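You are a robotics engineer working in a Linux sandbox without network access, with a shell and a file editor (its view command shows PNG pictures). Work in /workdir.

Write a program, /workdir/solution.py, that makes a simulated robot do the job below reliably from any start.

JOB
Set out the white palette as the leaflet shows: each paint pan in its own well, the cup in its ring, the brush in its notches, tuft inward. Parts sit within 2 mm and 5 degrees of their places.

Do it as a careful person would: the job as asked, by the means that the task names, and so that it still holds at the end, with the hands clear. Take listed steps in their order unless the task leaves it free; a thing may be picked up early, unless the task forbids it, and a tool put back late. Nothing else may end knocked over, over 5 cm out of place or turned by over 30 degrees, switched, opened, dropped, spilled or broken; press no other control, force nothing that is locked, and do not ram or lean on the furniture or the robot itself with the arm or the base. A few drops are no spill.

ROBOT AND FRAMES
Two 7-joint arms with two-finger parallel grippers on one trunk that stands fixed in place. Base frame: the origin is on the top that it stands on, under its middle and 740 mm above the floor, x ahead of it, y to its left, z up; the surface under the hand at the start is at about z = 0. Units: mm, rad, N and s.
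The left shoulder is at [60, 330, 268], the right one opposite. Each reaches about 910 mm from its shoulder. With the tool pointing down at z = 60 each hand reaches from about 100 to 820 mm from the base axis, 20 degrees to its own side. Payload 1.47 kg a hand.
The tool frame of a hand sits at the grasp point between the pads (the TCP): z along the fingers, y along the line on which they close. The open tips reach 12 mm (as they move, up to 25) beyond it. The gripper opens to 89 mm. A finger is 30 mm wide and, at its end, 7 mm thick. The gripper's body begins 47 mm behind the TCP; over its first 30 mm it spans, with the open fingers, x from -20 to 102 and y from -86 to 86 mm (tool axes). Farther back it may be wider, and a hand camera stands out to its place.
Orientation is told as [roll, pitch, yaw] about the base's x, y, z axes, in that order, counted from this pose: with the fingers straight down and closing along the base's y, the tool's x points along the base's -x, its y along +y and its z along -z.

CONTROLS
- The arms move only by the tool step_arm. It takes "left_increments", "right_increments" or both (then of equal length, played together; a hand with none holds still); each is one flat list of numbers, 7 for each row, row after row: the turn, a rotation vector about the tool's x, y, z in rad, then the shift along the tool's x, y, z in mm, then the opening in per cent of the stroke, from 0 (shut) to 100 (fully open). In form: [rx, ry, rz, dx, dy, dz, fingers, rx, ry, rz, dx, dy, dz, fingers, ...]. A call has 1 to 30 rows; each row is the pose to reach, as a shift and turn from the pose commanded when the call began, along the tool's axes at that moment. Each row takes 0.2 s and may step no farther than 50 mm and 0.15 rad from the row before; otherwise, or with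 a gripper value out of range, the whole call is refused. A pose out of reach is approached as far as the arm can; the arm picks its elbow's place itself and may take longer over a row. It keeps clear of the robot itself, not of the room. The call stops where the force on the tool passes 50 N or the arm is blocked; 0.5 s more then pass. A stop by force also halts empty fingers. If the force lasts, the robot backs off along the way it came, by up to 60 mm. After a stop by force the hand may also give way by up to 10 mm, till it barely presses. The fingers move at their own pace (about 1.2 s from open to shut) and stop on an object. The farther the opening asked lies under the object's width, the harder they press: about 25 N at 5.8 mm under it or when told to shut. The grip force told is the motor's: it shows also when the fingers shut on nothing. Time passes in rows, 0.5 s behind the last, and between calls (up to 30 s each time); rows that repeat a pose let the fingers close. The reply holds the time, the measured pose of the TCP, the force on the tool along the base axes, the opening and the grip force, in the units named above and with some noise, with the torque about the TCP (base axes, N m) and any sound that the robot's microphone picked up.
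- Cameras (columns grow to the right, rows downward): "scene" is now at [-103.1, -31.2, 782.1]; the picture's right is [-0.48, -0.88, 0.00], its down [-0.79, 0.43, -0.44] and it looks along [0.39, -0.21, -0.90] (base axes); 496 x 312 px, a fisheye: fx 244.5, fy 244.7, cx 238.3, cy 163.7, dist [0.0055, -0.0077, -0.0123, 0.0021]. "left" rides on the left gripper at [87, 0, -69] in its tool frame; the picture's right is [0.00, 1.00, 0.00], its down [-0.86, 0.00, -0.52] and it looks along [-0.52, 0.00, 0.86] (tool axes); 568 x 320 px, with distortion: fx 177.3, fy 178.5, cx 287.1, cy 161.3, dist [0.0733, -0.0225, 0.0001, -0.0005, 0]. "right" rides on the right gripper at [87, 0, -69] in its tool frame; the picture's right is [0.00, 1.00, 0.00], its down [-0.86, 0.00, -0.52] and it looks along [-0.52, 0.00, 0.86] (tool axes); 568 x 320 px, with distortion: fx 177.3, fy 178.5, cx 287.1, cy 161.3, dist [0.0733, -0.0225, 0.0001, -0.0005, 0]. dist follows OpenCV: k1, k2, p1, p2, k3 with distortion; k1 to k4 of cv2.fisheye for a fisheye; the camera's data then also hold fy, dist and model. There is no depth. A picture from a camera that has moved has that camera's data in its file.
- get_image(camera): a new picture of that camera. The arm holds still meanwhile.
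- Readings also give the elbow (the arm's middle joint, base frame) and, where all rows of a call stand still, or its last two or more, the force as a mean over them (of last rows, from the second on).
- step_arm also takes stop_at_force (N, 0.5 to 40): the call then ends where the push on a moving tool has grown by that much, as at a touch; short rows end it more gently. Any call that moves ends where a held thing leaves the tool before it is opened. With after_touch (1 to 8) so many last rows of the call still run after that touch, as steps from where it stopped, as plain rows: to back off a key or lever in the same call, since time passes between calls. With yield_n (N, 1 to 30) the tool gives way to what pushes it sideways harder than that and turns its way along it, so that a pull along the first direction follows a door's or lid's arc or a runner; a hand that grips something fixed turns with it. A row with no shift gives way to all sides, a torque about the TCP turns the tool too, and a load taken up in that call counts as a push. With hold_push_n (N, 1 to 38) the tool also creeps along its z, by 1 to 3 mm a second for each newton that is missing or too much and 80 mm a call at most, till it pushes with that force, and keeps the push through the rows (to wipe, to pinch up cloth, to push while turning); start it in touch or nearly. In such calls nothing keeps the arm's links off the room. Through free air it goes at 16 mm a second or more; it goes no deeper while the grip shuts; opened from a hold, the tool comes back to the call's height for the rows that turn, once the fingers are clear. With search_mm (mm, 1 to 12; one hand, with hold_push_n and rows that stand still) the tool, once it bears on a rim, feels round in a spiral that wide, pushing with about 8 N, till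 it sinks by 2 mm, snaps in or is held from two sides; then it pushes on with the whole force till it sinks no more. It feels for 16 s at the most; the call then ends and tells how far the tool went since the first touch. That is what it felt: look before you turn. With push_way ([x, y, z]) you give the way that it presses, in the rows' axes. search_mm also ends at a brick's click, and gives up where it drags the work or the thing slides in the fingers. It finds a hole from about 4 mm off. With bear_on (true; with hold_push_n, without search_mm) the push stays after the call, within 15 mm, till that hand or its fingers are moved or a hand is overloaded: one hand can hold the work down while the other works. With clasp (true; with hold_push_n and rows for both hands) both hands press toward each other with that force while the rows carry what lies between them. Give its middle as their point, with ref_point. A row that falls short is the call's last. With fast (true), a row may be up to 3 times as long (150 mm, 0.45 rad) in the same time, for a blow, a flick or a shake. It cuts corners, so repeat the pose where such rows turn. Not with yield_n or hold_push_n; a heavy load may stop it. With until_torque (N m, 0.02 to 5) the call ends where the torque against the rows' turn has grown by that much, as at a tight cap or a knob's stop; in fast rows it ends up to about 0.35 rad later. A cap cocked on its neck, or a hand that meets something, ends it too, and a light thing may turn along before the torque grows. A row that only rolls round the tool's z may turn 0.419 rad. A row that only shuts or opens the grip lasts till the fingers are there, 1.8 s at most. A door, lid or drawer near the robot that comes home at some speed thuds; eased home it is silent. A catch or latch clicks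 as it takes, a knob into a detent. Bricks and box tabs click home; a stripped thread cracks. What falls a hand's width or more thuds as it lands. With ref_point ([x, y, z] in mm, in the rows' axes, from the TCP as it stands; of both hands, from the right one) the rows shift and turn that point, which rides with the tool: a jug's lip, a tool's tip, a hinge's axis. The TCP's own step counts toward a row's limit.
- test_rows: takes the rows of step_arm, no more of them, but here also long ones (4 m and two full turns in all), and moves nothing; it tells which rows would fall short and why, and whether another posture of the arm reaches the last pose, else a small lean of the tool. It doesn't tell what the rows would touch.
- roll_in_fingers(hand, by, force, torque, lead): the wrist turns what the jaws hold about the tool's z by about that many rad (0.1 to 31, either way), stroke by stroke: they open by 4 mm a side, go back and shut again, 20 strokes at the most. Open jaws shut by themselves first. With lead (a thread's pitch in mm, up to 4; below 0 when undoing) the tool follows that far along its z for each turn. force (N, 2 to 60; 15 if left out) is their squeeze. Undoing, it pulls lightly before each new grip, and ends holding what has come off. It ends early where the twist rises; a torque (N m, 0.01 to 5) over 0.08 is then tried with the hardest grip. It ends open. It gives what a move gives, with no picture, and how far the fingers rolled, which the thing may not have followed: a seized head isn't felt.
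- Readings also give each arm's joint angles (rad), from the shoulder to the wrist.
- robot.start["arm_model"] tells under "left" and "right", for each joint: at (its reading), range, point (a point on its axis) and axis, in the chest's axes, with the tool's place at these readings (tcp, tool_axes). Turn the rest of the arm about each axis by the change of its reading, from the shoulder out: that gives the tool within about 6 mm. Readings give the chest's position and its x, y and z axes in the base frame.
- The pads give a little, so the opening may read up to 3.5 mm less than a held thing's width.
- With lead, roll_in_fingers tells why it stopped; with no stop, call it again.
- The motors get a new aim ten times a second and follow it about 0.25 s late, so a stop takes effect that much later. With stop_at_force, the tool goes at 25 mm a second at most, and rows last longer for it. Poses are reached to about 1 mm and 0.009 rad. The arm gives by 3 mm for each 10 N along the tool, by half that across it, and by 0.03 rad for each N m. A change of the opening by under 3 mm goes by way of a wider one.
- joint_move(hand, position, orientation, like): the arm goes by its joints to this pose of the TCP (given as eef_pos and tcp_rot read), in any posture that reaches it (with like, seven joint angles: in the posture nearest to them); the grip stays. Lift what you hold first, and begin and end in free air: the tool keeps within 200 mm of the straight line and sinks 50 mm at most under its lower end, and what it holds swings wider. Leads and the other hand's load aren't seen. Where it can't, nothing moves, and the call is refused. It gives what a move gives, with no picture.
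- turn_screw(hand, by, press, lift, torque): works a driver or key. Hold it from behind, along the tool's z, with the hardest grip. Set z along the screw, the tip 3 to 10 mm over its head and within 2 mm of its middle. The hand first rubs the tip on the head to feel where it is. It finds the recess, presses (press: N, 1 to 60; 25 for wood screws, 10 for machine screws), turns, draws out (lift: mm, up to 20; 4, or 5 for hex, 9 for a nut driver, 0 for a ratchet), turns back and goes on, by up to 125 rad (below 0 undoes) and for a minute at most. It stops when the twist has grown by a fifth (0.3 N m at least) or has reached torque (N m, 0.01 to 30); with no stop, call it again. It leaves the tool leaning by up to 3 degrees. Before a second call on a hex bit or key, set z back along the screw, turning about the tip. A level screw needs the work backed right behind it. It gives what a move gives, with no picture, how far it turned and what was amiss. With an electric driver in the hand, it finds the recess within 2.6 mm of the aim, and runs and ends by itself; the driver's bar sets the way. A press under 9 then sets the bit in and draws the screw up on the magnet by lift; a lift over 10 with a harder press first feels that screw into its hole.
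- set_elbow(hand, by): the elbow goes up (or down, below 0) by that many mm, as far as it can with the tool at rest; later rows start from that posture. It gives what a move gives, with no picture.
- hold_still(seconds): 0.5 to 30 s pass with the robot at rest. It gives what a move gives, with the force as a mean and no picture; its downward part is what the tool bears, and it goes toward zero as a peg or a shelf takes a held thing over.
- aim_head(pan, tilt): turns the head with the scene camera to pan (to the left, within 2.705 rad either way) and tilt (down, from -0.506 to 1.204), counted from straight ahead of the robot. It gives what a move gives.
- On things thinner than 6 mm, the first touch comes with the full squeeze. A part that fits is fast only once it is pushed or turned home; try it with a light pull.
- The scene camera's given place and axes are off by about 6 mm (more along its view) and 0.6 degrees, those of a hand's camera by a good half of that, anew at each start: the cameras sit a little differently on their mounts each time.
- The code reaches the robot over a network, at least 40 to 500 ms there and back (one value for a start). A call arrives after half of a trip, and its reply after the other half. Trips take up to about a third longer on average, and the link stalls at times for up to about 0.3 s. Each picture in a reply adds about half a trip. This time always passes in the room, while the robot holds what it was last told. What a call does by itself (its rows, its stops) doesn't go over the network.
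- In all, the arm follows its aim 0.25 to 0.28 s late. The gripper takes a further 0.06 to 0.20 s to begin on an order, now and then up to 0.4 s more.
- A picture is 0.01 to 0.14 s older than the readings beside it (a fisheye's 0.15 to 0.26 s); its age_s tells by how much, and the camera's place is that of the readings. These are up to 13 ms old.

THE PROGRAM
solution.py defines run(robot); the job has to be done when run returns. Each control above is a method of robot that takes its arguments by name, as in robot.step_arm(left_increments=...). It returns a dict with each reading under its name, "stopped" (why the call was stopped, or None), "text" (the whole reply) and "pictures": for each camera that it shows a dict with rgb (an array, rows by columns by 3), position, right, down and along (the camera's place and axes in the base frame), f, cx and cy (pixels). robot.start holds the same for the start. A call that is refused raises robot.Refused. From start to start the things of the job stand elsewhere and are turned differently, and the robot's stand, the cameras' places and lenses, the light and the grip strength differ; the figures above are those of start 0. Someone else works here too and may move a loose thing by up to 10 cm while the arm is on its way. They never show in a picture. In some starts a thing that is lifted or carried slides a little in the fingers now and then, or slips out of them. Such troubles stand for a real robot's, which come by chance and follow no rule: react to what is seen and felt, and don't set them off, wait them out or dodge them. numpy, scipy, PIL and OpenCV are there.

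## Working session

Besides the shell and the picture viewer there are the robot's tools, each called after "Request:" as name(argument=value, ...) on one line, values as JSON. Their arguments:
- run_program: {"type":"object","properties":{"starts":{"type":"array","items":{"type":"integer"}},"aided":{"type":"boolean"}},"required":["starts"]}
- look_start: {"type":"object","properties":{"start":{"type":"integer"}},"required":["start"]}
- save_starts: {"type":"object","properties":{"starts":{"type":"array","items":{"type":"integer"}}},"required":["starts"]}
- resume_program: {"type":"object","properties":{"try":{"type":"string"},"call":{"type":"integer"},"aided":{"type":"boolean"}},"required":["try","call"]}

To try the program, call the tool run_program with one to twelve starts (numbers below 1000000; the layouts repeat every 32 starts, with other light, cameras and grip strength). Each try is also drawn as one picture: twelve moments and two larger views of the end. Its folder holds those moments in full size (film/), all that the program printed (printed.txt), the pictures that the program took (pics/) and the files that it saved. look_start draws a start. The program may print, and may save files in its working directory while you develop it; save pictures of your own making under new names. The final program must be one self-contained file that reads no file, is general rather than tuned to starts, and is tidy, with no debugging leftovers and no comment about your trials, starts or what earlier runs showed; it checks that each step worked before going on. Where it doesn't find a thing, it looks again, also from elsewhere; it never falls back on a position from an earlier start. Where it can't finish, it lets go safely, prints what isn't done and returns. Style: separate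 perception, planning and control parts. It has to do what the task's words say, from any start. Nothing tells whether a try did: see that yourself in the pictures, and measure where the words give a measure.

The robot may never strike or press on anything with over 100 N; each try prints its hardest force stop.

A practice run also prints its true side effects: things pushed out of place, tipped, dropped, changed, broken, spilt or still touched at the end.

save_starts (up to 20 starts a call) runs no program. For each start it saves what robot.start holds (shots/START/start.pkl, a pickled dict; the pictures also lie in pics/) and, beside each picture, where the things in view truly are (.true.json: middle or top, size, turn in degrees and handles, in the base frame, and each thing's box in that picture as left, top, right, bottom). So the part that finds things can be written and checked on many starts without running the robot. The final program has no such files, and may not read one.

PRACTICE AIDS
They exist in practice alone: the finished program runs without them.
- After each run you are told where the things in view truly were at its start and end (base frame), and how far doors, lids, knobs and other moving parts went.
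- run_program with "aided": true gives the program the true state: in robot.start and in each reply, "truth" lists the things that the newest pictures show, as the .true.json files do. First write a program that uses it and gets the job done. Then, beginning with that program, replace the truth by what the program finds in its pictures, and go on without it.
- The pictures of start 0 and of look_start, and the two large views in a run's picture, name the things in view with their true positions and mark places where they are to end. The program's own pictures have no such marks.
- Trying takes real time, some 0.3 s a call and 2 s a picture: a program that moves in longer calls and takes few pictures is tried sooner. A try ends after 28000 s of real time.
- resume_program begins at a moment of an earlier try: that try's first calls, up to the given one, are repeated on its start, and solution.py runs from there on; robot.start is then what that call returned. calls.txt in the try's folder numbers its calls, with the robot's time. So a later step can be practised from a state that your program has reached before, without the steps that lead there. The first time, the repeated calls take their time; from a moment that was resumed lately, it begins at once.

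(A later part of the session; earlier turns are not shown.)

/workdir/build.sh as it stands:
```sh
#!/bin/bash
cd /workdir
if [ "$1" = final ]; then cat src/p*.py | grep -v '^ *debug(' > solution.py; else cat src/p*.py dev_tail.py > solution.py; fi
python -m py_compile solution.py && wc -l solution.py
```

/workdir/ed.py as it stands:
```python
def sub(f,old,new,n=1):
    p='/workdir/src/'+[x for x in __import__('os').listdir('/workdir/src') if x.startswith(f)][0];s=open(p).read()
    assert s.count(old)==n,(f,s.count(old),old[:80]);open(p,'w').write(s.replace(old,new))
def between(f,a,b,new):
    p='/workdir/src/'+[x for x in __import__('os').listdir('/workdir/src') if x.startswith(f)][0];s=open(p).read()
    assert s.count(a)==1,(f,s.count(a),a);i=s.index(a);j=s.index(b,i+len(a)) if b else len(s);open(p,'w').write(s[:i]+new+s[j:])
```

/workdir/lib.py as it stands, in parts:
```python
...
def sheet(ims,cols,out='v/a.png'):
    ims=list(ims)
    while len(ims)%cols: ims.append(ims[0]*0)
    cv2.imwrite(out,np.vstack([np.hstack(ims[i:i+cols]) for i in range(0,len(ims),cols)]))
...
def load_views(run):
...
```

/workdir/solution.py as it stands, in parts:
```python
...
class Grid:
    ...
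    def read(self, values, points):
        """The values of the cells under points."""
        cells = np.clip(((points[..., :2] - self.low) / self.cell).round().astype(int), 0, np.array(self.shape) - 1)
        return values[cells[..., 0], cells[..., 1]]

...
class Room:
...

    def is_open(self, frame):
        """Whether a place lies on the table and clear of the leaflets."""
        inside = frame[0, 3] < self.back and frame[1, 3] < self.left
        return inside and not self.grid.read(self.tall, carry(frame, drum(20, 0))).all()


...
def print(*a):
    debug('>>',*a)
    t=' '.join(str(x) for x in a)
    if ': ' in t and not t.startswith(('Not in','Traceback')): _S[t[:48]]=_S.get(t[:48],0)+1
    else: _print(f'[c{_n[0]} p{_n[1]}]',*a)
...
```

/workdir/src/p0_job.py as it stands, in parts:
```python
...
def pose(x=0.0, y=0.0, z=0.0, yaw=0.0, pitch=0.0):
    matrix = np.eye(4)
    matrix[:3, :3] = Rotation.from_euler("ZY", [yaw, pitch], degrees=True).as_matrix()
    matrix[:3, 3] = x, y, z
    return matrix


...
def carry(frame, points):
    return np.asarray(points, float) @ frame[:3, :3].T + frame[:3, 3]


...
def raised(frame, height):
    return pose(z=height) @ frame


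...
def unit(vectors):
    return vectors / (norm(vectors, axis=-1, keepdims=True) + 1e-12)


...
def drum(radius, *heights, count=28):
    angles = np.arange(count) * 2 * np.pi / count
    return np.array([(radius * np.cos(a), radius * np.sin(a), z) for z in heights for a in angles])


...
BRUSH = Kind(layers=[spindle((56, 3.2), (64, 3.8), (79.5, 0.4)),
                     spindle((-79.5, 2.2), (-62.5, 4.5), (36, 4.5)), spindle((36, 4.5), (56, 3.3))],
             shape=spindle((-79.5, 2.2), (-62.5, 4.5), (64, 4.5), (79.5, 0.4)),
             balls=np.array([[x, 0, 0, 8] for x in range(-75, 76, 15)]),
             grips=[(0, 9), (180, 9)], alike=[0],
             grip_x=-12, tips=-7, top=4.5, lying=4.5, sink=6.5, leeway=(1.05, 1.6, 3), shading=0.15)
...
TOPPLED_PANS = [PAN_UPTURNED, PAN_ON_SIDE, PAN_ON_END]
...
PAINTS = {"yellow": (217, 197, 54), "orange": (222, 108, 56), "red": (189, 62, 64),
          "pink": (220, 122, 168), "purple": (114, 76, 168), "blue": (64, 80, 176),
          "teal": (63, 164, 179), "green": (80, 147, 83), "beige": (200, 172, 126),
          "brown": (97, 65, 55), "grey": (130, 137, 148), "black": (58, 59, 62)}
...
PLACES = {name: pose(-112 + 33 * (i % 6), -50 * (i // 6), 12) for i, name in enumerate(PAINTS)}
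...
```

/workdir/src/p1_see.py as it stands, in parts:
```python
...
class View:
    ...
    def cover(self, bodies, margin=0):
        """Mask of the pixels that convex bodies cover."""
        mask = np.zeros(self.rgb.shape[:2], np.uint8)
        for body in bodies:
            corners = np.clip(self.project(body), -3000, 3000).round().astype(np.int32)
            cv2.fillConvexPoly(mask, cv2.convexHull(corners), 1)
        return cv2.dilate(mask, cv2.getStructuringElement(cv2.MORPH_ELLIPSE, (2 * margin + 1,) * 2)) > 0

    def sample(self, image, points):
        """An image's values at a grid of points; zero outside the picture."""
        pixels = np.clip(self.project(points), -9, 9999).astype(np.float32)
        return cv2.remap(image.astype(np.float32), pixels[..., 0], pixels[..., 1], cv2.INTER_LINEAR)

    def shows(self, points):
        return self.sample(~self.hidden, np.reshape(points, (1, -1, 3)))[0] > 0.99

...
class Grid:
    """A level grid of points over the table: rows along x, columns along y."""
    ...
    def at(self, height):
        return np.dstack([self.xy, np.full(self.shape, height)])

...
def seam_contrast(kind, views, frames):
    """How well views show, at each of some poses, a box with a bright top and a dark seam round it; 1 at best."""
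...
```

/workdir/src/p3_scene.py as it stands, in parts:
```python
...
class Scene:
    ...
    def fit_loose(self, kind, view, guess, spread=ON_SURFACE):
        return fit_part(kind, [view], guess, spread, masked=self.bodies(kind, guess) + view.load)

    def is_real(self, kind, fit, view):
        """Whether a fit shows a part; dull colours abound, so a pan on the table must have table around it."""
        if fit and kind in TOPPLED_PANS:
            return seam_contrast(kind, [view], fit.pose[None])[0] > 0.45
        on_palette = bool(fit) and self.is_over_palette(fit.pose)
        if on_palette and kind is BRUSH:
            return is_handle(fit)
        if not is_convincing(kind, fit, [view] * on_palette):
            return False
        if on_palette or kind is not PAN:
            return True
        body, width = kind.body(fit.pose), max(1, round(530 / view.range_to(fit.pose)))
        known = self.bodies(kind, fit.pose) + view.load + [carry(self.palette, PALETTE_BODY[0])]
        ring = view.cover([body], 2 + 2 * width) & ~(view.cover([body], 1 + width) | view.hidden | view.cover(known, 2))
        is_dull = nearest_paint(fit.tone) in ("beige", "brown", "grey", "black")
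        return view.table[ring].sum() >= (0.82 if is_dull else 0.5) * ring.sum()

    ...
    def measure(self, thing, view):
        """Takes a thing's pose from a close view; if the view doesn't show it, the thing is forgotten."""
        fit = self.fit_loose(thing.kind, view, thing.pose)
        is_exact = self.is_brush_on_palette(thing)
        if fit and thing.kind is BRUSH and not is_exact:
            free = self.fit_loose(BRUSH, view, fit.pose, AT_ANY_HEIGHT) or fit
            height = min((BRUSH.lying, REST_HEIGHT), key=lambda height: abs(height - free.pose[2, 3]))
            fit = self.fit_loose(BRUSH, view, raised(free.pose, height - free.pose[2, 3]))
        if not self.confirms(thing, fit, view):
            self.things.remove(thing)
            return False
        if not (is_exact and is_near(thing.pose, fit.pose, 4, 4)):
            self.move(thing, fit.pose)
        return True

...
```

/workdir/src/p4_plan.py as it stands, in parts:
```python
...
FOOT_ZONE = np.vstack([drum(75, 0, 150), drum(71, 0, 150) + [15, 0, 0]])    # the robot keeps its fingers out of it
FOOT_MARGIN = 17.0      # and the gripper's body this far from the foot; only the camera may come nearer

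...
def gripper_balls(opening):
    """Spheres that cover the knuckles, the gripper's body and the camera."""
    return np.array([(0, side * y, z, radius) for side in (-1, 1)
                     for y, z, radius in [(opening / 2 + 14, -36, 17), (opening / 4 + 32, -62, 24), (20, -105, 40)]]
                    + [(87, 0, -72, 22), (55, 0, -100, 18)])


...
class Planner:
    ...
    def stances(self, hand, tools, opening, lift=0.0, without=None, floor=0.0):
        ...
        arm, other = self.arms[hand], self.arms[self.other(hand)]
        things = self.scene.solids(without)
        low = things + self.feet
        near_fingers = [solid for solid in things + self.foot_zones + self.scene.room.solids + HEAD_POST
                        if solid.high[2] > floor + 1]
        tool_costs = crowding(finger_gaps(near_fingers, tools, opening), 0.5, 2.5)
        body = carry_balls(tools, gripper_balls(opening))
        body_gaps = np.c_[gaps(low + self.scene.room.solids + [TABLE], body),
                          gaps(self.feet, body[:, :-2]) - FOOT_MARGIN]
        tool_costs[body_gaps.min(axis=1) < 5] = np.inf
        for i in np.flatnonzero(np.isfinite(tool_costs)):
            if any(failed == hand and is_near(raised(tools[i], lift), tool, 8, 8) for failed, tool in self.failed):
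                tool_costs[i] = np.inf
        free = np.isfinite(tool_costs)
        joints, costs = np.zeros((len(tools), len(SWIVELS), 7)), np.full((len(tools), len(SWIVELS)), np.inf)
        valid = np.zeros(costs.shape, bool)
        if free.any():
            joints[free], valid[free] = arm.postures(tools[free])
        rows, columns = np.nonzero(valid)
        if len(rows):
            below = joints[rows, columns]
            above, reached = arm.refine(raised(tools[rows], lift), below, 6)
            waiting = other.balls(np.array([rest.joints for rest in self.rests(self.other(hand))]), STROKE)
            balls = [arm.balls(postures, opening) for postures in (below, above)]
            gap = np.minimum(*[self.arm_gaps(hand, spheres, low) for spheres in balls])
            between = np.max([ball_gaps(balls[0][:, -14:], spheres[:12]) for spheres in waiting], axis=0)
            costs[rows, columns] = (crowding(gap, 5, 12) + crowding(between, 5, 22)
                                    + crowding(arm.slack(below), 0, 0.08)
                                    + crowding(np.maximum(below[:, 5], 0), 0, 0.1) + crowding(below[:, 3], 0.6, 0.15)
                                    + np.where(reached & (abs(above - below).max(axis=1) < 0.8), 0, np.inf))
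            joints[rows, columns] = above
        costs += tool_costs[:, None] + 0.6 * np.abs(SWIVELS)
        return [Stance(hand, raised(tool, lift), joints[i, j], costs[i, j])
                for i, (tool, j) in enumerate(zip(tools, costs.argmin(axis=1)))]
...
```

View /workdir/runs/049_start75/film/09_431s.png

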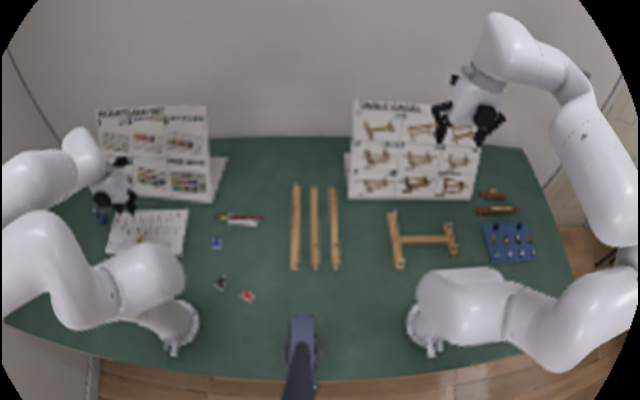

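```bash
cd /workdir; python - <<'EOF'
from ed import *
sub('p4','''    """Spheres that cover the knuckles, the gripper's body and the camera."""''','''    """Spheres that cover the knuckles, the gripper's body, and last its motor and the camera."""''')
sub('p4','''                    + [(87, 0, -72, 22), (55, 0, -100, 18)])''','''                    + [(-30, 0, -105, 25), (87, 0, -72, 22), (55, 0, -100, 18)])''')
sub('p4','body[:, :-2]','body[:, :-3]')
sub('p4','balls[0][:, -14:]','balls[0][:, -15:]')
sub('p4','''this far from the foot; only the camera may come nearer''','''this far from the foot; its motor and camera may come nearer''')
sub('p3','''fit.pose[None])[0] > 0.45''','''fit.pose[None])[0] > 0.3''')
sub('p3','''            fit = self.fit_loose(BRUSH, view, raised(free.pose, height - free.pose[2, 3]))
''','''            fit = self.fit_loose(BRUSH, view, raised(free.pose, height - free.pose[2, 3]))
        if fit and thing.kind in TOPPLED_PANS:
            frames = np.array([fit.pose, thing.pose])
            fit.pose = frames[seam_contrast(thing.kind, [view], frames).argmax()]
''')
EOF
cat t_plan.py; ls shots
```

```text
from lib import *
def tname(n): return n.split()[0] if 'pan' in n else 'cup' if 'cup' in n else 'brush' if n=='watercolour brush' else None
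def truth_scene(s):
    d,V,th=startviews(s);sc=Scene()
    for v in V.values(): sc.room.add(v)
    t=th['watercolour palette'];r=sc.room
    x,y=r.grid.xy[...,0],r.grid.xy[...,1]
    r.bare|=(x<345)&(x>-30)&(y<r.left)
    sc.move_palette(pose(*t['centre'][:2],0,t['yaw']));N={}
    for n,t in th.items():
        k=tname(n)
        if k: N[k]=Thing(KINDS[k],pose(*t['centre'][:2],15 if k=='brush' else 0,0 if k=='cup' else t['yaw']+(90 if k=='brush' else 0)));sc.things.append(N[k])
    sc.rest=N["brush"].pose if "brush" in N else None
    return d,sc,N
class FakeRig(Rig):
    def __init__(s,d):
        s.q={h:np.array(d[h+'_joint angles']) for h in HANDS};s.loads=dict.fromkeys(HANDS);s.w=dict.fromkeys(HANDS,89.);s.n=0
    def joints(s,h): return s.q[h]
    def opening(s,h): return s.w[h]
    def tool(s,h): return s.arms[h].tools(s.q[h][None])[0]
    def swing(s,h,t,q): s.q[h]=q;s.n+=1;return True
    def glide(s,h,t): s.q[h]=s.arms[h].refine(t[None],s.q[h][None])[0][0];s.n+=100;return True
if __name__=='__main__':
  for s in map(int,sys.argv[1:]):
    d,sc,N=truth_scene(s);P=Planner(d,sc);t0=time.time();o=[]
    W=Worker.__new__(Worker);W.rig=FakeRig(d);W.rig.arms=P.arms;W.scene=sc;W.planner=P
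    for h in HANDS: W.rig.q[h]=min(P.rests(h),key=lambda r:r.cost).joints
    hands=[h for h in HANDS if len(P.viewpoints(h,carry(sc.palette,[0,0,16]),(185,260),(90,62)))>=6]
    for n in PLACES:
        if n not in N: continue
        P.failed.clear()
        for k in range(4):
            g=P.grip(N[n],sc.place(n),hands);rel=''
            if g is None: g=P.relay(N[n],sc.place(n),hands);rel='RELAY'
            if g is None: o.append(f'{n} NONE {N[n].pose[:2,3].round()}');break
            h=g.take.hand;W.rig.w[h]=g.width+14
            if g.cost>4 or rel: o.append(f'{n} {rel} {N[n].pose[:2,3].round()} {h[0]} w{g.width:.0f} l{tilt_of(g.take.tool@TOOL_DOWN):.0f} c{g.take.cost:.1f}+{g.put.cost:.1f}')
            try:
                st='take';W.travel(g.take);sc.things.remove(N[n]);W.rig.loads[h]=Load(n,N[n],g.width,inv(g.hold));W.rig.w[h]=g.width;st='put';W.travel(g.put);break
            except Setback as e:
                o.append(f'{n} {st} {h[0]} {e}')
                if st=='put': break
            finally: W.rig.loads[h]=None
        if N[n] in sc.things: sc.things.remove(N[n])
        sc.seated.add(n)
    print(s,[h[0] for h in hands],len(N),round(time.time()-t0),'s',W.rig.n,*o,sep=' | ')
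0
1
10
11
12
13
14
15
2
3
4
5
6
7
8
9
```

```bash
cd /workdir; export OMP_NUM_THREADS=1; (python t_plan.py 0 1 2 3 4 5 6 7 > /tmp/a.txt &  python t_plan.py 8 9 10 11 12 13 14 15 > /tmp/b.txt; wait); cat /tmp/a.txt /tmp/b.txt; ./build.sh final; awk 'length>120' solution.py; python -m pyflakes solution.py 2>&1 | head
```

```text
0 | ['l', 'r'] | 13 | 11 | s | 258 | grey  [472. 295.] l w19 l12 c3.3+1.3
1 | ['l', 'r'] | 14 | 14 | s | 463 | pink RELAY [140. 286.] r w30 l55 c11.3+1.0
2 | ['l'] | 14 | 12 | s | 62 | yellow  [355. 580.] l w30 l35 c3.2+1.3 | orange  [338. 812.] l w30 l25 c3.1+1.0 | red  [115. 217.] l w30 l25 c4.5+0.7 | beige  [473. 743.] l w19 l62 c9.8+4.7 | brush RELAY [416. 248.] l w9 l25 c3.6+0.2
3 | ['l', 'r'] | 13 | 10 | s | 67
4 | ['l', 'r'] | 14 | 23 | s | 268 | yellow RELAY [151. 287.] r w35 l20 c10.2+0.5 | red  [420.  31.] r w30 l0 c5.8+0.4
5 | ['l', 'r'] | 14 | 17 | s | 464 | red  [ 147. -265.] l w19 l62 c6.7+2.1 | cup  [ 38. 205.] l w40 l25 c4.5+0.2
6 | ['l', 'r'] | 14 | 18 | s | 269 | brown  [467. 369.] l w30 l25 c4.2+0.6
7 | ['l', 'r'] | 14 | 14 | s | 292 | yellow  [174. 418.] l w19 l35 c4.0+1.5 | teal  [ 107. -193.] r w30 l25 c4.7+2.5 | green  [268. -27.] l w30 l25 c3.4+1.2 | beige  [402. 297.] r w30 l0 c2.5+3.4
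8 | ['l'] | 14 | 7 | s | 252 | green  [181. 314.] l w19 l25 c4.7+1.4
9 | ['l', 'r'] | 14 | 10 | s | 470 | orange  [213. 370.] l w30 l35 c3.4+0.9 | red  [ 149. -256.] l w30 l55 c6.2+1.8
10 | ['l', 'r'] | 11 | 13 | s | 272 | beige  [ 90. 189.] r w19 l12 c2.8+1.3
11 | ['l'] | 14 | 8 | s | 256 | purple  [198. 356.] l w30 l25 c5.5+0.6 | green  [124. 416.] l w30 l62 c6.4+1.6
12 | ['l', 'r'] | 13 | 13 | s | 173
13 | ['l', 'r'] | 13 | 9 | s | 67 | teal  [ 470. -250.] r w30 l12 c6.2+0.5
14 | ['l', 'r'] | 13 | 15 | s | 464 | green  [ 178. -326.] l w19 l25 c4.0+0.9
15 | ['l', 'r'] | 14 | 9 | s | 276 | brown  [157. 301.] r w30 l62 c7.9+2.2 | cup  [502. 285.] l w40 l32 c6.4+0.2
2361 solution.py
python3.13: No module named pyflakes
```

```bash
cd /workdir; cat > unused.py <<'EOF'
import ast,re,collections
src=open('solution.py').read();t=ast.parse(src)
use=collections.Counter(n.id for n in ast.walk(t) if isinstance(n,ast.Name) and isinstance(n.ctx,ast.Load))
use+=collections.Counter(n.attr for n in ast.walk(t) if isinstance(n,ast.Attribute) and isinstance(n.ctx,ast.Load))
defs=[n.name for n in ast.walk(t) if isinstance(n,(ast.FunctionDef,ast.ClassDef))]+[a.asname or a.name for n in ast.walk(t) if isinstance(n,(ast.Import,ast.ImportFrom)) for a in n.names]
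defs+=[n.id for n in ast.walk(t) if isinstance(n,ast.Name) and isinstance(n.ctx,ast.Store)]+[n.attr for n in ast.walk(t) if isinstance(n,ast.Attribute) and isinstance(n.ctx,ast.Store)]
print('unused',sorted({d for d in defs if not use[d]}))
for f in ast.walk(t):
    if isinstance(f,ast.FunctionDef):
        loads={n.id for n in ast.walk(f) if isinstance(n,ast.Name) and isinstance(n.ctx,ast.Load)}
        st={n.id for n in ast.walk(f) if isinstance(n,ast.Name) and isinstance(n.ctx,ast.Store)}|{a.arg for a in f.args.args}
        if st-loads-{'_','self'}: print(f.name,st-loads-{'_','self'})
print('debug' in src,'open(' in src.replace('is_open(',''))
EOF
python unused.py; grep -n -B2 -A1 "^# ====" solution.py | head -40
```

```text
unused ['_', '__init__', 'run']
False False
18-
19-
20:# ======================================================================================
21-# Geometry and the job
22:# ======================================================================================
23-
--
213-
214-
215:# ======================================================================================
216-# Perception
217:# ======================================================================================
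218-
--
1189-
1190-
1191:# ======================================================================================
1192-# Planning
1193:# ======================================================================================
1194-
--
1733-        shifts *= self.random.uniform(0.2, 1, (count, 1))
1734-        return self.shifted(arm, joints, shifts, self.random.normal(0, 0.4, count))
1735:# ======================================================================================
1736-# Control
1737:# ======================================================================================
1738-
```

```bash
cd /workdir; printf '\n\n' >> src/p4_plan.py; for f in src/p*.py; do echo "$f: $(tail -c 3 $f | od -An -c)"; done; ./build.sh final; python - <<'EOF'
s=open('/workdir/solution.py').read()
import re
print(len(re.findall(r'\n\n\n\n',s)), [m.start() for m in re.finditer(r'[^\n]\n\n?(def |class |# ====.*\n# [A-Z])',s) if not s[:m.start()+1].split('\n')[-1].startswith(('@','#'))])
EOF
cp solution.py final_v1.py
```

```text
src/p0_job.py:   \n  \n  \n
src/p1_see.py:   \n  \n  \n
src/p2_palette.py:   \n  \n  \n
src/p3_scene.py:   \n  \n  \n
src/p4_plan.py:   \n  \n  \n
src/p5_control.py:    (   )  \n
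2363 solution.py
0 []
```

Request:
run_program(starts=[16,17,18,19,20])

```text
start 16: the program ran to its end; ended at 699 s after 430 calls; force stops 0; side effects: none; picture: runs/050_start16/film.png
truly, at the start (base frame, mm): watercolour palette middle [301.0, 10.0, 15.0], turned -86.0 degrees; yellow paint pan middle [464.0, 188.0, 6.0], turned -55.0 degrees; red paint pan middle [157.0, -128.0, 6.0], turned 74.0 degrees; pink paint pan middle [133.0, 51.0, 6.0], turned 113.0 degrees; purple paint pan middle [188.0, -411.0, 6.0], turned 74.0 degrees; blue paint pan middle [162.0, -246.0, 6.0], turned 177.0 degrees; green paint pan middle [259.0, -246.0, 6.0], turned -112.0 degrees; beige paint pan middle [293.0, 241.0, 6.0], turned -103.0 degrees; brown paint pan middle [136.0, -54.0, 6.0], turned -145.0 degrees; grey paint pan middle [465.0, 297.0, 6.0], turned 51.0 degrees; black paint pan middle [297.0, -302.0, 6.0], turned -77.0 degrees; small water cup middle [334.0, 315.0, 17.0], turned 66.0 degrees; watercolour brush middle [373.0, -274.0, 15.0], turned 0.0 degrees; palette leaflet middle [552.0, -84.0, 133.0], turned -93.0 degrees; brush rest middle [373.0, -289.0, 9.0], turned -90.0 degrees; easel mast middle [360.0, -480.0, 6.0], turned 0.0 degrees
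truly, at the end (base frame, mm): watercolour palette middle [301.0, 10.0, 15.0], turned -86.0 degrees; yellow paint pan middle [294.0, 122.0, 18.0], turned -86.0 degrees; orange paint pan middle [296.0, 89.0, 18.0], turned 94.0 degrees; red paint pan middle [298.0, 56.0, 18.0], turned 94.0 degrees; pink paint pan middle [300.0, 23.0, 18.0], turned 94.0 degrees; purple paint pan middle [302.0, -11.0, 18.0], turned 94.0 degrees; blue paint pan middle [305.0, -43.0, 18.0], turned 94.0 degrees; teal paint pan middle [244.0, 118.0, 18.0], turned 94.0 degrees; green paint pan middle [246.0, 85.0, 18.0], turned -86.0 degrees; beige paint pan middle [248.0, 53.0, 18.0], turned -86.0 degrees; brown paint pan middle [250.0, 20.0, 18.0], turned 94.0 degrees; grey paint pan middle [252.0, -14.0, 18.0], turned 94.0 degrees; black paint pan middle [254.0, -46.0, 18.0], turned -86.0 degrees; small water cup middle [280.0, -94.0, 33.0], turned 9.0 degrees; watercolour brush middle [351.0, 56.0, 28.0], turned -176.0 degrees; brush rest middle [373.0, -289.0, 9.0], turned -90.0 degrees
The palette is set out.

start 17: the program ran to its end; ended at 711 s after 434 calls; force stops 0; side effects: none; picture: runs/050_start17/film.png
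truly, at the start (base frame, mm): watercolour palette middle [263.0, -32.0, 15.0], turned -90.0 degrees; yellow paint pan middle [200.0, 315.0, 6.0], turned -59.0 degrees; orange paint pan middle [322.0, 364.0, 6.0], turned -94.0 degrees; red paint pan middle [152.0, -111.0, 6.0], turned -117.0 degrees; pink paint pan middle [294.0, 217.0, 6.0], turned -108.0 degrees; purple paint pan middle [97.0, -190.0, 6.0], turned -3.0 degrees; blue paint pan middle [293.0, -292.0, 6.0], turned 54.0 degrees; teal paint pan middle [182.0, -323.0, 6.0], turned -6.0 degrees; green paint pan middle [215.0, -242.0, 6.0], turned -94.0 degrees; beige paint pan middle [146.0, 180.0, 6.0], turned -146.0 degrees; brown paint pan middle [131.0, 246.0, 6.0], turned -78.0 degrees; grey paint pan middle [359.0, 311.0, 6.0], turned 129.0 degrees; black paint pan middle [355.0, -373.0, 6.0], turned -101.0 degrees; small water cup middle [370.0, 217.0, 17.0], turned 54.0 degrees; watercolour brush middle [399.0, -263.0, 15.0], turned 6.0 degrees; palette leaflet middle [567.0, 6.0, 133.0], turned -95.0 degrees
truly, at the end (base frame, mm): watercolour palette middle [263.0, -32.0, 15.0], turned -90.0 degrees; yellow paint pan middle [263.0, 80.0, 18.0], turned -90.0 degrees; orange paint pan middle [263.0, 47.0, 18.0], turned -90.0 degrees; red paint pan middle [263.0, 14.0, 18.0], turned -89.0 degrees; pink paint pan middle [263.0, -19.0, 18.0], turned -90.0 degrees; purple paint pan middle [264.0, -52.0, 18.0], turned 90.0 degrees; blue paint pan middle [264.0, -85.0, 18.0], turned 90.0 degrees; teal paint pan middle [213.0, 80.0, 18.0], turned -89.0 degrees; green paint pan middle [213.0, 47.0, 18.0], turned -90.0 degrees; beige paint pan middle [213.0, 14.0, 18.0], turned -90.0 degrees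; brown paint pan middle [213.0, -20.0, 18.0], turned -90.0 degrees; grey paint pan middle [214.0, -52.0, 18.0], turned 90.0 degrees; black paint pan middle [213.0, -86.0, 18.0], turned -90.0 degrees; small water cup middle [237.0, -135.0, 33.0], turned 25.0 degrees; watercolour brush middle [314.0, 10.0, 28.0], turned -180.0 degrees; brush rest middle [400.0, -278.0, 9.0], turned -84.0 degrees
The palette is set out.

start 18: the program ran to its end; ended at 747 s after 422 calls; force stops 0; side effects: none; picture: runs/050_start18/film.png
truly, at the start (base frame, mm): watercolour palette middle [310.0, 78.0, 15.0], turned -90.0 degrees; yellow paint pan middle [515.0, 380.0, 6.0], turned -29.0 degrees; orange paint pan middle [263.0, 326.0, 6.0], turned -1.0 degrees; red paint pan middle [143.0, 50.0, 6.0], turned 5.0 degrees; pink paint pan middle [75.0, 57.0, 6.0], turned -133.0 degrees; purple paint pan middle [312.0, -315.0, 6.0], turned -83.0 degrees; blue paint pan middle [236.0, -323.0, 6.0], turned -58.0 degrees; green paint pan middle [149.0, -113.0, 6.0], turned -91.0 degrees; beige paint pan middle [326.0, 377.0, 6.0], turned -32.0 degrees; brown paint pan middle [343.0, 463.0, 6.0], turned 145.0 degrees; grey paint pan middle [172.0, 218.0, 6.0], turned 13.0 degrees; black paint pan middle [182.0, -263.0, 6.0], turned -108.0 degrees; small water cup middle [184.0, 378.0, 17.0], turned -116.0 degrees; watercolour brush middle [392.0, -192.0, 15.0], turned 5.0 degrees; palette leaflet middle [521.0, 106.0, 133.0], turned -89.0 degrees; brush rest middle [393.0, -206.0, 9.0], turned -85.0 degrees
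truly, at the end (base frame, mm): watercolour palette middle [310.0, 78.0, 15.0], turned -90.0 degrees; yellow paint pan middle [309.0, 189.0, 18.0], turned 90.0 degrees; orange paint pan middle [309.0, 156.0, 18.0], turned -89.0 degrees; red paint pan middle [310.0, 124.0, 18.0], turned 90.0 degrees; pink paint pan middle [310.0, 90.0, 18.0], turned -90.0 degrees; purple paint pan middle [310.0, 57.0, 18.0], turned -90.0 degrees; blue paint pan middle [309.0, 25.0, 18.0], turned -90.0 degrees; teal paint pan middle [260.0, 190.0, 18.0], turned -90.0 degrees; green paint pan middle [259.0, 157.0, 18.0], turned -90.0 degrees; beige paint pan middle [259.0, 123.0, 18.0], turned -90.0 degrees; brown paint pan middle [260.0, 91.0, 18.0], turned 91.0 degrees; grey paint pan middle [260.0, 57.0, 18.0], turned 90.0 degrees; black paint pan middle [259.0, 25.0, 18.0], turned 90.0 degrees; small water cup middle [284.0, -26.0, 33.0], turned 154.0 degrees; watercolour brush middle [362.0, 120.0, 28.0], turned -180.0 degrees; easel mast middle [360.0, -380.0, 6.0], turned 0.0 degrees
The palette is set out.

start 19: the program ran to its end; ended at 780 s after 423 calls; force stops 0; side effects: none; picture: runs/050_start19/film.png
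truly, at the start (base frame, mm): watercolour palette middle [312.0, -27.0, 15.0], turned -92.0 degrees; yellow paint pan middle [43.0, 189.0, 6.0], turned 148.0 degrees; orange paint pan middle [404.0, 306.0, 6.0], turned -167.0 degrees; red paint pan middle [178.0, -54.0, 6.0], turned 38.0 degrees; pink paint pan middle [206.0, 253.0, 6.0], turned 120.0 degrees; purple paint pan middle [485.0, -305.0, 6.0], turned 43.0 degrees; blue paint pan middle [214.0, -276.0, 6.0], turned -16.0 degrees; teal paint pan middle [106.0, -30.0, 6.0], turned -180.0 degrees; green paint pan middle [166.0, -217.0, 6.0], turned -45.0 degrees; beige paint pan middle [274.0, 264.0, 6.0], turned 145.0 degrees; brown paint pan middle [176.0, 102.0, 6.0], turned -45.0 degrees; grey paint pan middle [361.0, 156.0, 6.0], turned -9.0 degrees; black paint pan middle [318.0, -289.0, 6.0], turned -96.0 degrees; small water cup middle [291.0, 192.0, 17.0], turned -74.0 degrees; watercolour brush middle [386.0, -268.0, 15.0], turned 13.0 degrees; palette leaflet middle [559.0, -8.0, 133.0], turned -99.0 degrees
truly, at the end (base frame, mm): watercolour palette middle [312.0, -27.0, 15.0], turned -92.0 degrees; yellow paint pan middle [316.0, 85.0, 18.0], turned -92.0 degrees; orange paint pan middle [315.0, 52.0, 18.0], turned 88.0 degrees; red paint pan middle [314.0, 18.0, 18.0], turned 88.0 degrees; pink paint pan middle [312.0, -15.0, 18.0], turned 88.0 degrees; purple paint pan middle [311.0, -48.0, 18.0], turned 88.0 degrees; blue paint pan middle [309.0, -80.0, 18.0], turned 88.0 degrees; teal paint pan middle [267.0, 86.0, 18.0], turned -92.0 degrees; green paint pan middle [265.0, 54.0, 18.0], turned -92.0 degrees; beige paint pan middle [263.0, 20.0, 18.0], turned 88.0 degrees; brown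 paint pan middle [262.0, -13.0, 18.0], turned -92.0 degrees; grey paint pan middle [261.0, -46.0, 18.0], turned -92.0 degrees; black paint pan middle [260.0, -78.0, 18.0], turned -92.0 degrees; small water cup middle [282.0, -129.0, 33.0], turned -106.0 degrees; watercolour brush middle [366.0, 13.0, 28.0], turned 178.0 degrees; brush rest middle [389.0, -282.0, 9.0], turned -77.0 degrees
teal: it is no longer there
The palette is set out.

start 20: the program ran to its end; ended at 974 s after 475 calls; force stops 0; side effects: none; picture: runs/050_start20/film.png
truly, at the start (base frame, mm): watercolour palette middle [295.0, 280.0, 15.0], turned -90.0 degrees; yellow paint pan middle [294.0, 664.0, 6.0], turned 90.0 degrees; orange paint pan middle [413.0, 376.0, 6.0], turned 54.0 degrees; red paint pan middle [156.0, 240.0, 6.0], turned -59.0 degrees; pink paint pan middle [246.0, 508.0, 6.0], turned 61.0 degrees; purple paint pan middle [169.0, 96.0, 6.0], turned 76.0 degrees; blue paint pan middle [270.0, 10.0, 6.0], turned 29.0 degrees; teal paint pan middle [132.0, -100.0, 6.0], turned -16.0 degrees; green paint pan middle [271.0, 70.0, 6.0], turned -74.0 degrees; brown paint pan middle [306.0, 492.0, 6.0], turned 39.0 degrees; grey paint pan middle [361.0, 525.0, 6.0], turned -43.0 degrees; black paint pan middle [173.0, -21.0, 6.0], turned -71.0 degrees; small water cup middle [419.0, 655.0, 17.0], turned 167.0 degrees; watercolour brush middle [374.0, 6.0, 15.0], turned -19.0 degrees; palette leaflet middle [561.0, 266.0, 133.0], turned -86.0 degrees; brush rest middle [369.0, -8.0, 9.0], turned -109.0 degrees
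truly, at the end (base frame, mm): watercolour palette middle [295.0, 280.0, 15.0], turned -90.0 degrees; yellow paint pan middle [295.0, 392.0, 18.0], turned 90.0 degrees; orange paint pan middle [295.0, 359.0, 18.0], turned -90.0 degrees; red paint pan middle [294.0, 326.0, 18.0], turned -90.0 degrees; pink paint pan middle [294.0, 293.0, 18.0], turned 90.0 degrees; purple paint pan middle [295.0, 260.0, 18.0], turned 90.0 degrees; blue paint pan middle [295.0, 227.0, 18.0], turned 90.0 degrees; teal paint pan middle [245.0, 392.0, 18.0], turned 90.0 degrees; green paint pan middle [245.0, 359.0, 18.0], turned 90.0 degrees; beige paint pan middle [245.0, 326.0, 18.0], turned 90.0 degrees; brown paint pan middle [245.0, 293.0, 18.0], turned 90.0 degrees; grey paint pan middle [245.0, 260.0, 18.0], turned 90.0 degrees; black paint pan middle [245.0, 227.0, 18.0], turned -90.0 degrees; small water cup middle [267.0, 177.0, 33.0], turned 78.0 degrees; watercolour brush middle [346.0, 323.0, 28.0], turned 180.0 degrees; palette leaflet middle [561.0, 266.0, 133.0], turned -86.0 degrees
The palette is set out.
```

```bash
cd /workdir; ls runs/050_start20 runs/050_start20/film; ls runs/050_start20/pics | tail -5; cat > meas.py <<'EOF'
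"""Errors in the palette's frame from the rounded true end positions (pasted in ends.txt)."""
from lib import *
import re
for line in open('ends.txt'):
    if not line.strip(): continue
    s,line=line.split(':',1);v=[list(map(float,x.split())) for x in line.split(';')]
    pal,parts=v[0],np.array(v[1:]);P=np.array([p[:2,3] for p in PLACES.values()])
    def res(x): 
        loc=carry(inv(pose(x[0],x[1],0,x[2])),np.c_[parts[:,:2],np.zeros(14)])[:,:2]-P
        return loc
    x=optimize.least_squares(lambda x:np.r_[res(x)[:12].ravel()/.45,(x-pal)/.29],pal).x
    e=res(x);print(s,'pal',x,'pans max %.1f'%norm(e[:12],axis=1).max(),'cup',e[12],'%.1f'%norm(e[12]),'brush',e[13],'%.1f'%norm(e[13]))
EOF
cat > ends.txt <<'EOF'
16:301 10 -86;294 122;296 89;298 56;300 23;302 -11;305 -43;244 118;246 85;248 53;250 20;252 -14;254 -46;280 -94;351 56
17:263 -32 -90;263 80;263 47;263 14;263 -19;264 -52;264 -85;213 80;213 47;213 14;213 -20;214 -52;213 -86;237 -135;314 10
18:310 78 -90;309 189;309 156;310 124;310 90;310 57;309 25;260 190;259 157;259 123;260 91;260 57;259 25;284 -26;362 120
19:312 -27 -92;316 85;315 52;314 18;312 -15;311 -48;309 -80;267 86;265 54;263 20;262 -13;261 -46;260 -78;282 -129;366 13
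20:295 280 -90;295 392;295 359;294 326;294 293;295 260;295 227;245 392;245 359;245 326;245 293;245 260;245 227;267 177;346 323
EOF
python meas.py
```

```text
runs/050_start20:
calls.txt
film
film.png
pics
printed.txt
solution.py

runs/050_start20/film:
00_0s.png
01_26s.png
02_67s.png
03_104s.png
04_174s.png
05_246s.png
06_312s.png
07_434s.png
08_603s.png
09_743s.png
10_871s.png
11_974s.png
517_right.png
520_right.json
520_right.png
522_right.json
522_right.png
16 pal [300.94   9.87 -86.3 ] pans max 0.9 cup [-0.7 -1.6] 1.7 brush [0.19 0.93] 0.9
17 pal [263.31 -32.06 -89.77] pans max 0.9 cup [-0.16 -0.71] 0.7 brush [ 1.15 -1.14] 1.6
18 pal [309.6   77.6  -89.96] pans max 0.8 cup [0.58 0.33] 0.7 brush [0.63 0.43] 0.8
19 pal [311.78 -27.45 -92.26] pans max 0.9 cup [-0.36  0.24] 0.4 brush [0.44 0.58] 0.7
20 pal [294.87 280.   -89.99] pans max 0.9 cup [-0.   -1.88] 1.9 brush [ 0.01 -0.86] 0.9
```

View /workdir/runs/050_start20/film.png

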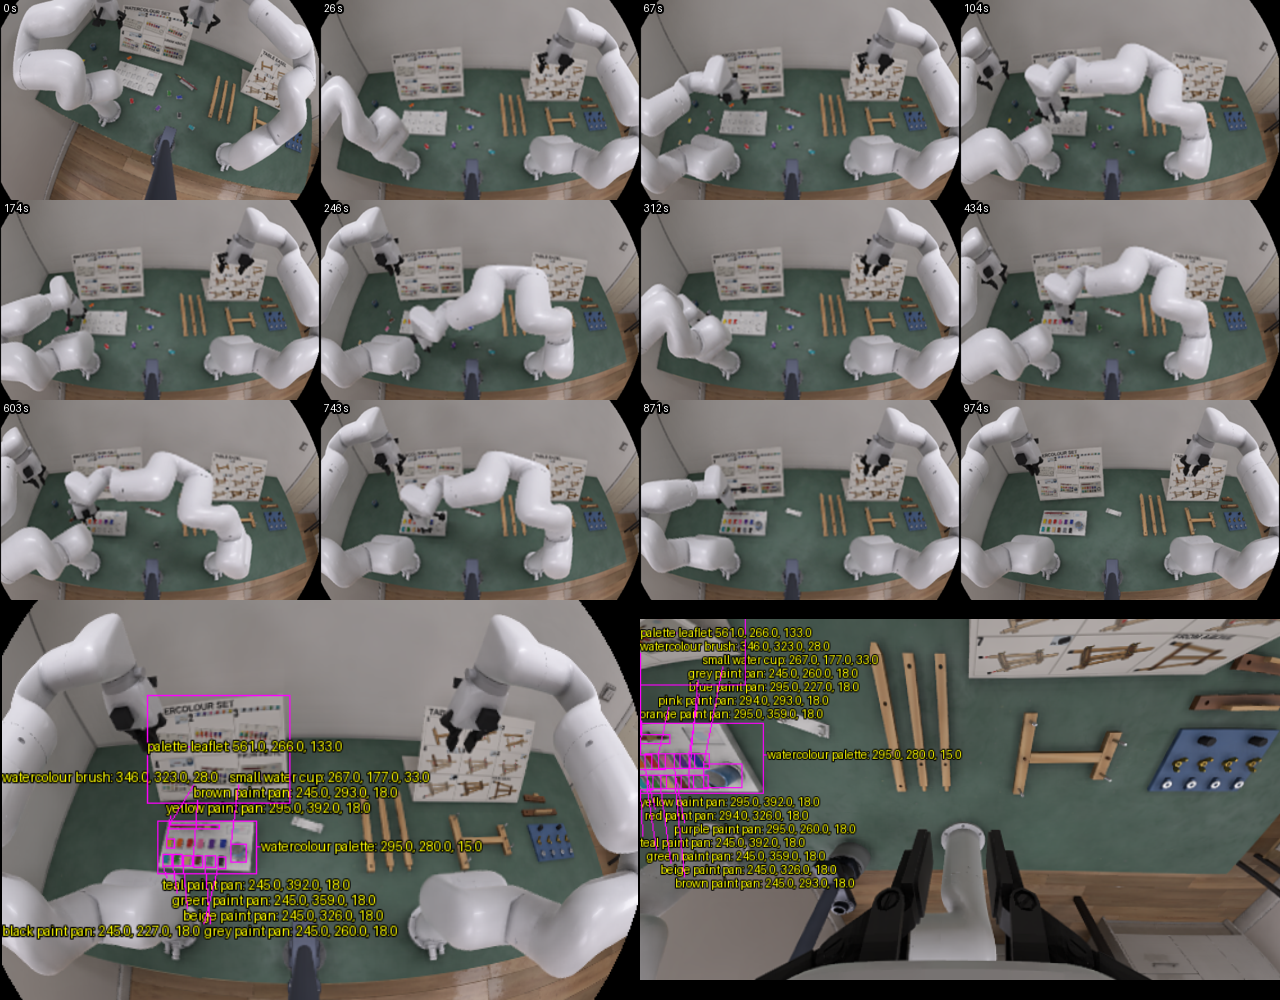

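```bash
cd /workdir; cat > t80.py <<'EOF'
from lib import *
P=np.array([p[:2,3] for p in PLACES.values()]);names=list(PLACES)
E=[];B=[]
for f in sorted(glob.glob('runs/0[1-4]*/views.pkl')):
    L=[]
    with open(f,'rb') as h:
        while True:
            try: l=pickle.load(h);L.append(l.get('truth'))
            except Exception: break
    T={}
    for t in L[-8:]:
        for o in t or []: T[o['name']]=o
    if 'small water cup' not in T or 'watercolour palette' not in T or T['small water cup']['centre'][2] not in(33,34): continue
    pal=np.r_[T['watercolour palette']['centre'][:2],T['watercolour palette']['yaw']]
    idx=[i for i,n in enumerate(PAINTS) if n+' paint pan' in T and T[n+' paint pan']['centre'][2]==18]
    pts=np.array([T[names[i]+' paint pan']['centre'] for i in idx]).reshape(-1,3)
    res=lambda x:carry(inv(pose(x[0],x[1],0,x[2])),pts)[:,:2]-P[idx]
    x=optimize.least_squares(lambda x:np.r_[res(x).ravel()/.45,(x-pal)/.29],pal).x;F=inv(pose(x[0],x[1],0,x[2]))
    c=carry(F,T['small water cup']['centre'])[:2]-P[12];b=T.get('watercolour brush');b=carry(F,b['centre'])[:2]-P[13] if b else None
    if len(idx)>8 and norm(c)<5: E.append(c);print(f[5:16],len(idx),c,b,end=' | ')
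    if b is not None and norm(b)<5 and len(idx)>8: B.append(b)
print();print(np.mean(E,0),np.std(E,0),np.mean(B,0),np.std(B,0))
EOF
python t80.py; grep -h "fit cup" runs/04[2]*/debug.txt runs/036*/debug.txt | cut -c1-90 | head -40
```

```text
010_start0/ 12 [-0.33 -1.35] [-180.22  -33.16] | 010_start6/ 12 [-0.74 -0.91] [-205.65  -30.27] | 011_start1/ 11 [-0.16 -1.78] [0.69 0.17] | 011_start4/ 11 [ 0.13 -1.7 ] [-0.62 -0.25] | 011_start5/ 11 [-0.78 -1.57] [0.8  0.38] | 013_start1/ 12 [-0.19 -0.48] [0.47 0.08] | 013_start11 12 [ 0.68 -0.82] [0.25 0.19] | 013_start4/ 12 [ 0.43 -0.  ] [-0.72  0.73] | 013_start5/ 12 [-0.74 -0.61] [-1.28  0.89] | 014_start10 11 [ 0.85 -1.37] [0.87 0.11] | 014_start15 12 [-1.23 -1.45] [1.03 0.84] | 014_start7/ 12 [-0.7  -0.66] [ 0.48 -0.44] | 014_start8/ 12 [-0.93 -0.64] [1.18 0.37] | 014_start9/ 11 [-0.23 -1.09] [-0.36  0.78] | 024_start10 12 [ 0.96 -1.16] [ 1.01 -0.68] | 024_start2/ 12 [-0.06  0.19] [ 2.14 -0.27] | 024_start7/ 12 [-0.69 -0.57] [-0.61 -0.52] | 024_start9/ 11 [-0.02 -0.53] [0.43 0.64] | 028_start0/ 12 [-1.17 -0.49] [1.23 0.67] | 028_start12 12 [ 0.53 -0.46] [-0.3  -0.02] | 028_start13 12 [ 0.33 -0.36] [0.59 0.13] | 028_start14 12 [ 0.73 -0.04] [-0.24 -0.82] | 028_start3/ 12 [0.17 0.2 ] [-0.14  0.52] | 028_start34 12 [-0.16 -0.56] [1.12 0.25] | 028_start41 12 [-1.04 -0.79] [-0.43 -0.43] | 028_start6/ 11 [-0.12 -0.04] [-0.11 -0.14] | 031_start13 12 [-0.67 -1.27] [304.56  30.4 ] | 032_start13 12 [ 0.33 -0.36] [ 17.33 -77.93] | 033_start13 12 [ 0.33 -0.36] [  1.49 -28.87] | 034_start13 12 [ 0.34 -0.25] [109.38 -52.2 ] | 035_start13 12 [ 0.33 -0.36] [  1.51 -25.87] | 036_start33 11 [-0.23 -1.46] [0.43 0.13] | 036_start36 12 [ 1.29 -1.64] [0.19 0.19] | 036_start37 12 [-0.47 -0.27] [ 0.1  -0.85] | 036_start38 12 [-0.22 -0.64] [0.79 0.18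] | 036_start40 12 [ 0.35 -0.65] [ 0.51 -0.35] | 036_start42 12 [ 0.94 -0.16] [-0.07 -0.86] | 036_start43 12 [-0.16 -1.88] [0.51 0.19] | 036_start47 12 [-1.03 -0.89] [ 1.57 -0.87] | 042_start65 12 [ 0.53 -1.9 ] [-0.59 -0.95] | 042_start66 12 [ 0.77 -0.06] [1.06 0.55] | 042_start68 12 [ 0.66 -1.62] [0.53 0.34] | 042_start69 12 [ 0.51 -0.52] [0.19 0.2 ] | 042_start71 12 [ 0.17 -0.69] [0.25 1.33] | 042_start73 12 [ 1.  -0.8] [ 0.78 -0.2 ] | 042_start79 12 [-1.02 -0.77] [0.42 0.9 ] | 
[-0.02 -0.77] [0.65 0.57] [0.36 0.08] [0.69 0.56]
[c374 p69] fit cup 1 (array([ 0.7, -1.6,  0. ]), array([1.8, 0. ]), 0.83, True, [[104, 115
[c447 p84] fit cup 3 (array([ 0.5, -1.6, -0.2]), array([1.7, 0. ]), 0.82, True, [[89, 100,
[c393 p62] fit cup 1 (array([-0.3,  0.3,  0. ]), array([0.4, 0. ]), 0.88, True, [[70, 82, 
[c428 p71] fit cup 3 (array([ 0.2, -0.1, -0.3]), array([0.4, 0. ]), 0.9, True, [[117, 126,
[c495 p73] fit cup 1 (array([ 0.8, -1.6,  0. ]), array([1.8, 0. ]), 0.82, True, [[149, 160
[c534 p82] fit cup 3 (array([ 1.4, -1. , -1.1]), array([2., 0.]), 0.83, True, [[71, 87, 11
[c352 p63] fit cup 1 (array([ 1.2, -0.3,  0. ]), array([1.3, 0. ]), 0.92, True, [[79, 101,
[c397 p75] fit cup 3 (array([ 0.4, -0.6, -0.2]), array([0.8, 0. ]), 0.83, True, [[148, 157
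[c454 p66] fit cup 1 (array([ 0.7, -1.2,  0. ]), array([1.4, 0. ]), 0.83, True, [[79, 91, 
[c495 p75] fit cup 3 (array([ 0.8, -0.6, -0.7]), array([1.2, 0. ]), 0.85, True, [[86, 100,
[c354 p63] fit cup 1 (array([ 0.9, -1.1,  0. ]), array([1.5, 0. ]), 0.83, True, [[92, 101,
[c413 p78] fit cup 3 (array([ 0.8, -1.1, -0.5]), array([1.5, 0. ]), 0.87, True, [[87, 106,
[c435 p70] fit cup 1 (array([-0.5, -1.1,  0. ]), array([1.2, 0. ]), 0.81, True, [[64, 76, 
[c505 p85] fit cup 3 (array([-0.7, -1.3, -0.7]), array([1.6, 0. ]), 0.89, True, [[85, 101,
[c432 p75] fit cup 1 (array([-0.2, -1.6,  0. ]), array([1.6, 0. ]), 0.79, True, [[109, 132
[c476 p87] fit cup 3 (array([-0. , -1.6,  0.1]), array([1.6, 0. ]), 0.87, True, [[88, 98, 
[c628 p132] fit cup 3 (array([ 0. , -1.6,  0.1]), array([1.6, 0. ]), 0.87, True, [[85, 95,
[c816 p193] fit cup 3 (array([ 0.1, -1.6, -0.1]), array([1.6, 0. ]), 0.87, True, [[86, 95,
[c440 p76] fit cup 1 (array([ 0.9, -1.3,  0. ]), array([1.6, 0. ]), 0.85, True, [[123, 132
[c480 p85] fit cup 3 (array([ 1.8, -2.6, -3.5]), array([4.7, 0. ]), 0.88, True, [[90, 102,
[c490 p88] fit cup 3 (array([ 0.8, -1.6, -0.3]), array([1.8, 0. ]), 0.83, True, [[83, 101,
[c405 p70] fit cup 1 (array([1. , 0.4, 0. ]), array([1.1, 0. ]), 0.92, True, [[78, 98, 122
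[c442 p79] fit cup 3 (array([-0.1, -0.3, -0.2]), array([0.4, 0. ]), 0.89, True, [[109, 123
[c375 p68] fit cup 1 (array([-0.3, -0.5,  0. ]), array([0.6, 0. ]), 0.81, True, [[112, 114
[c415 p77] fit cup 3 (array([-0.2, -0.5, -0.4]), array([0.7, 0. ]), 0.77, True, [[109, 124
[c373 p68] fit cup 1 (array([ 0.2, -0.2,  0. ]), array([0.3, 0. ]), 0.78, True, [[143, 153
[c407 p77] fit cup 3 (array([ 0.6, -0.2, -0.7]), array([0.9, 0. ]), 0.84, True, [[94, 106,
[c483 p73] fit cup 1 (array([ 1.2, -1.1,  0. ]), array([1.6, 0. ]), 0.82, True, [[90, 101,
[c538 p82] fit cup 3 (array([ 1.7, -1.4, -1.2]), array([2.5, 0. ]), 0.84, True, [[82, 100,
[c324 p60] fit cup 1 (array([ 0.1, -1.1,  0. ]), array([1.1, 0. ]), 0.86, True, [[62, 73, 
[c361 p69] fit cup 3 (array([ 0. , -1.4, -0.9]), array([1.6, 0. ]), 0.81, True, [[123, 112
[c340 p65] fit cup 1 (array([-1.4, -0.7,  0. ]), array([1.5, 0. ]), 0.84, True, [[72, 97, 
[c381 p74] fit cup 3 (array([-0.3, -0.5, -0.7]), array([0.9, 0. ]), 0.89, True, [[81, 96, 
```

```bash
cd /workdir; cat > t81.py <<'EOF'
from lib import *
g=Grid((70,-60),(137,7),.25);acc={z:[] for z in(16,21)}
for run in ['042_start65','042_start66','042_start68','042_start69','042_start71','042_start73','042_start79','036_start36','036_start38','036_start42']:
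    L=load_views(run)
    for i,l in enumerate(L[:-1]):
        v=l['v']
        if l['cam']=='scene' or not l['things'] or 'cup' in l['seated'] or l['palette'] is None: continue
        pal=L[i+1]['palette'];c=carry(pal,[103,-26,21])
        if norm(v.origin-c)>230 or unit(v.origin-c)[2]<.8 or not v.shows(carry(pal,drum(32,21)+[103,-26,0])).all(): continue
        if v.load and v.sample(v.cover(v.load,2),carry(pal,drum(28,21)+[103,-26,0])[None]).any(): continue
        if np.array_equal(pal,l['palette']): continue
        for z in acc:
            im=v.sample(v.rgb.mean(2),carry(pal,g.at(z)));acc[z].append(im/np.median(im))
ims=[]
for z in acc:
    m=np.mean(acc[z],0);print(z,len(acc[z]))
    def cost(c):
        a=np.linspace(0,2*np.pi,90,endpoint=False);r=np.arange(17,28,.25)
        p=np.array(c)+r[:,None,None]*np.stack([np.cos(a),np.sin(a)],-1)
        s=ndimage.map_coordinates(m,((p-g.low)/g.cell).transpose(2,0,1),order=1);d=np.gradient(s,axis=0)
        return -(d.mean(1)**2).sum(),s.mean(1),r
    c=optimize.minimize(lambda c:cost(c)[0]*1e3,[103,-26],method='Nelder-Mead').x;print(c);_,s,r=cost(c);print(dict(zip(r[::2].tolist(),s[::2].round(3).tolist())))
    im=cv2.cvtColor(cv2.resize(np.clip((m-.7)*600,0,255).astype(np.uint8),None,fx=2,fy=2),cv2.COLOR_GRAY2BGR)
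    cv2.drawMarker(im,tuple(np.int32((np.array([103,-26])-g.low)/g.cell*2)[::-1].tolist()),(0,0,255));ims.append(im)
sheet(ims,2)
EOF
python t81.py
```

```text
16 43
[102.03 -27.07]
{17.0: 0.8709999918937683, 17.5: 0.8420000076293945, 18.0: 0.8180000185966492, 18.5: 0.7990000247955322, 19.0: 0.7850000262260437, 19.5: 0.7730000019073486, 20.0: 0.7609999775886536, 20.5: 0.7609999775886536, 21.0: 0.7799999713897705, 21.5: 0.8169999718666077, 22.0: 0.8640000224113464, 22.5: 0.9139999747276306, 23.0: 0.9580000042915344, 23.5: 0.9800000190734863, 24.0: 0.9760000109672546, 24.5: 0.9539999961853027, 25.0: 0.9290000200271606, 25.5: 0.9079999923706055, 26.0: 0.8980000019073486, 26.5: 0.8960000276565552, 27.0: 0.9039999842643738, 27.5: 0.9160000085830688}
21 43
[103.11 -26.97]
{17.0: 0.8230000138282776, 17.5: 0.7950000166893005, 18.0: 0.7710000276565552, 18.5: 0.75, 19.0: 0.7319999933242798, 19.5: 0.7200000286102295, 20.0: 0.7250000238418579, 20.5: 0.7570000290870667, 21.0: 0.8330000042915344, 21.5: 0.949999988079071, 22.0: 1.0420000553131104, 22.5: 1.0740000009536743, 23.0: 1.059000015258789, 23.5: 1.0089999437332153, 24.0: 0.9480000138282776, 24.5: 0.9010000228881836, 25.0: 0.878000020980835, 25.5: 0.8769999742507935, 26.0: 0.8849999904632568, 26.5: 0.8980000019073486, 27.0: 0.9150000214576721, 27.5: 0.9340000152587891}
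```

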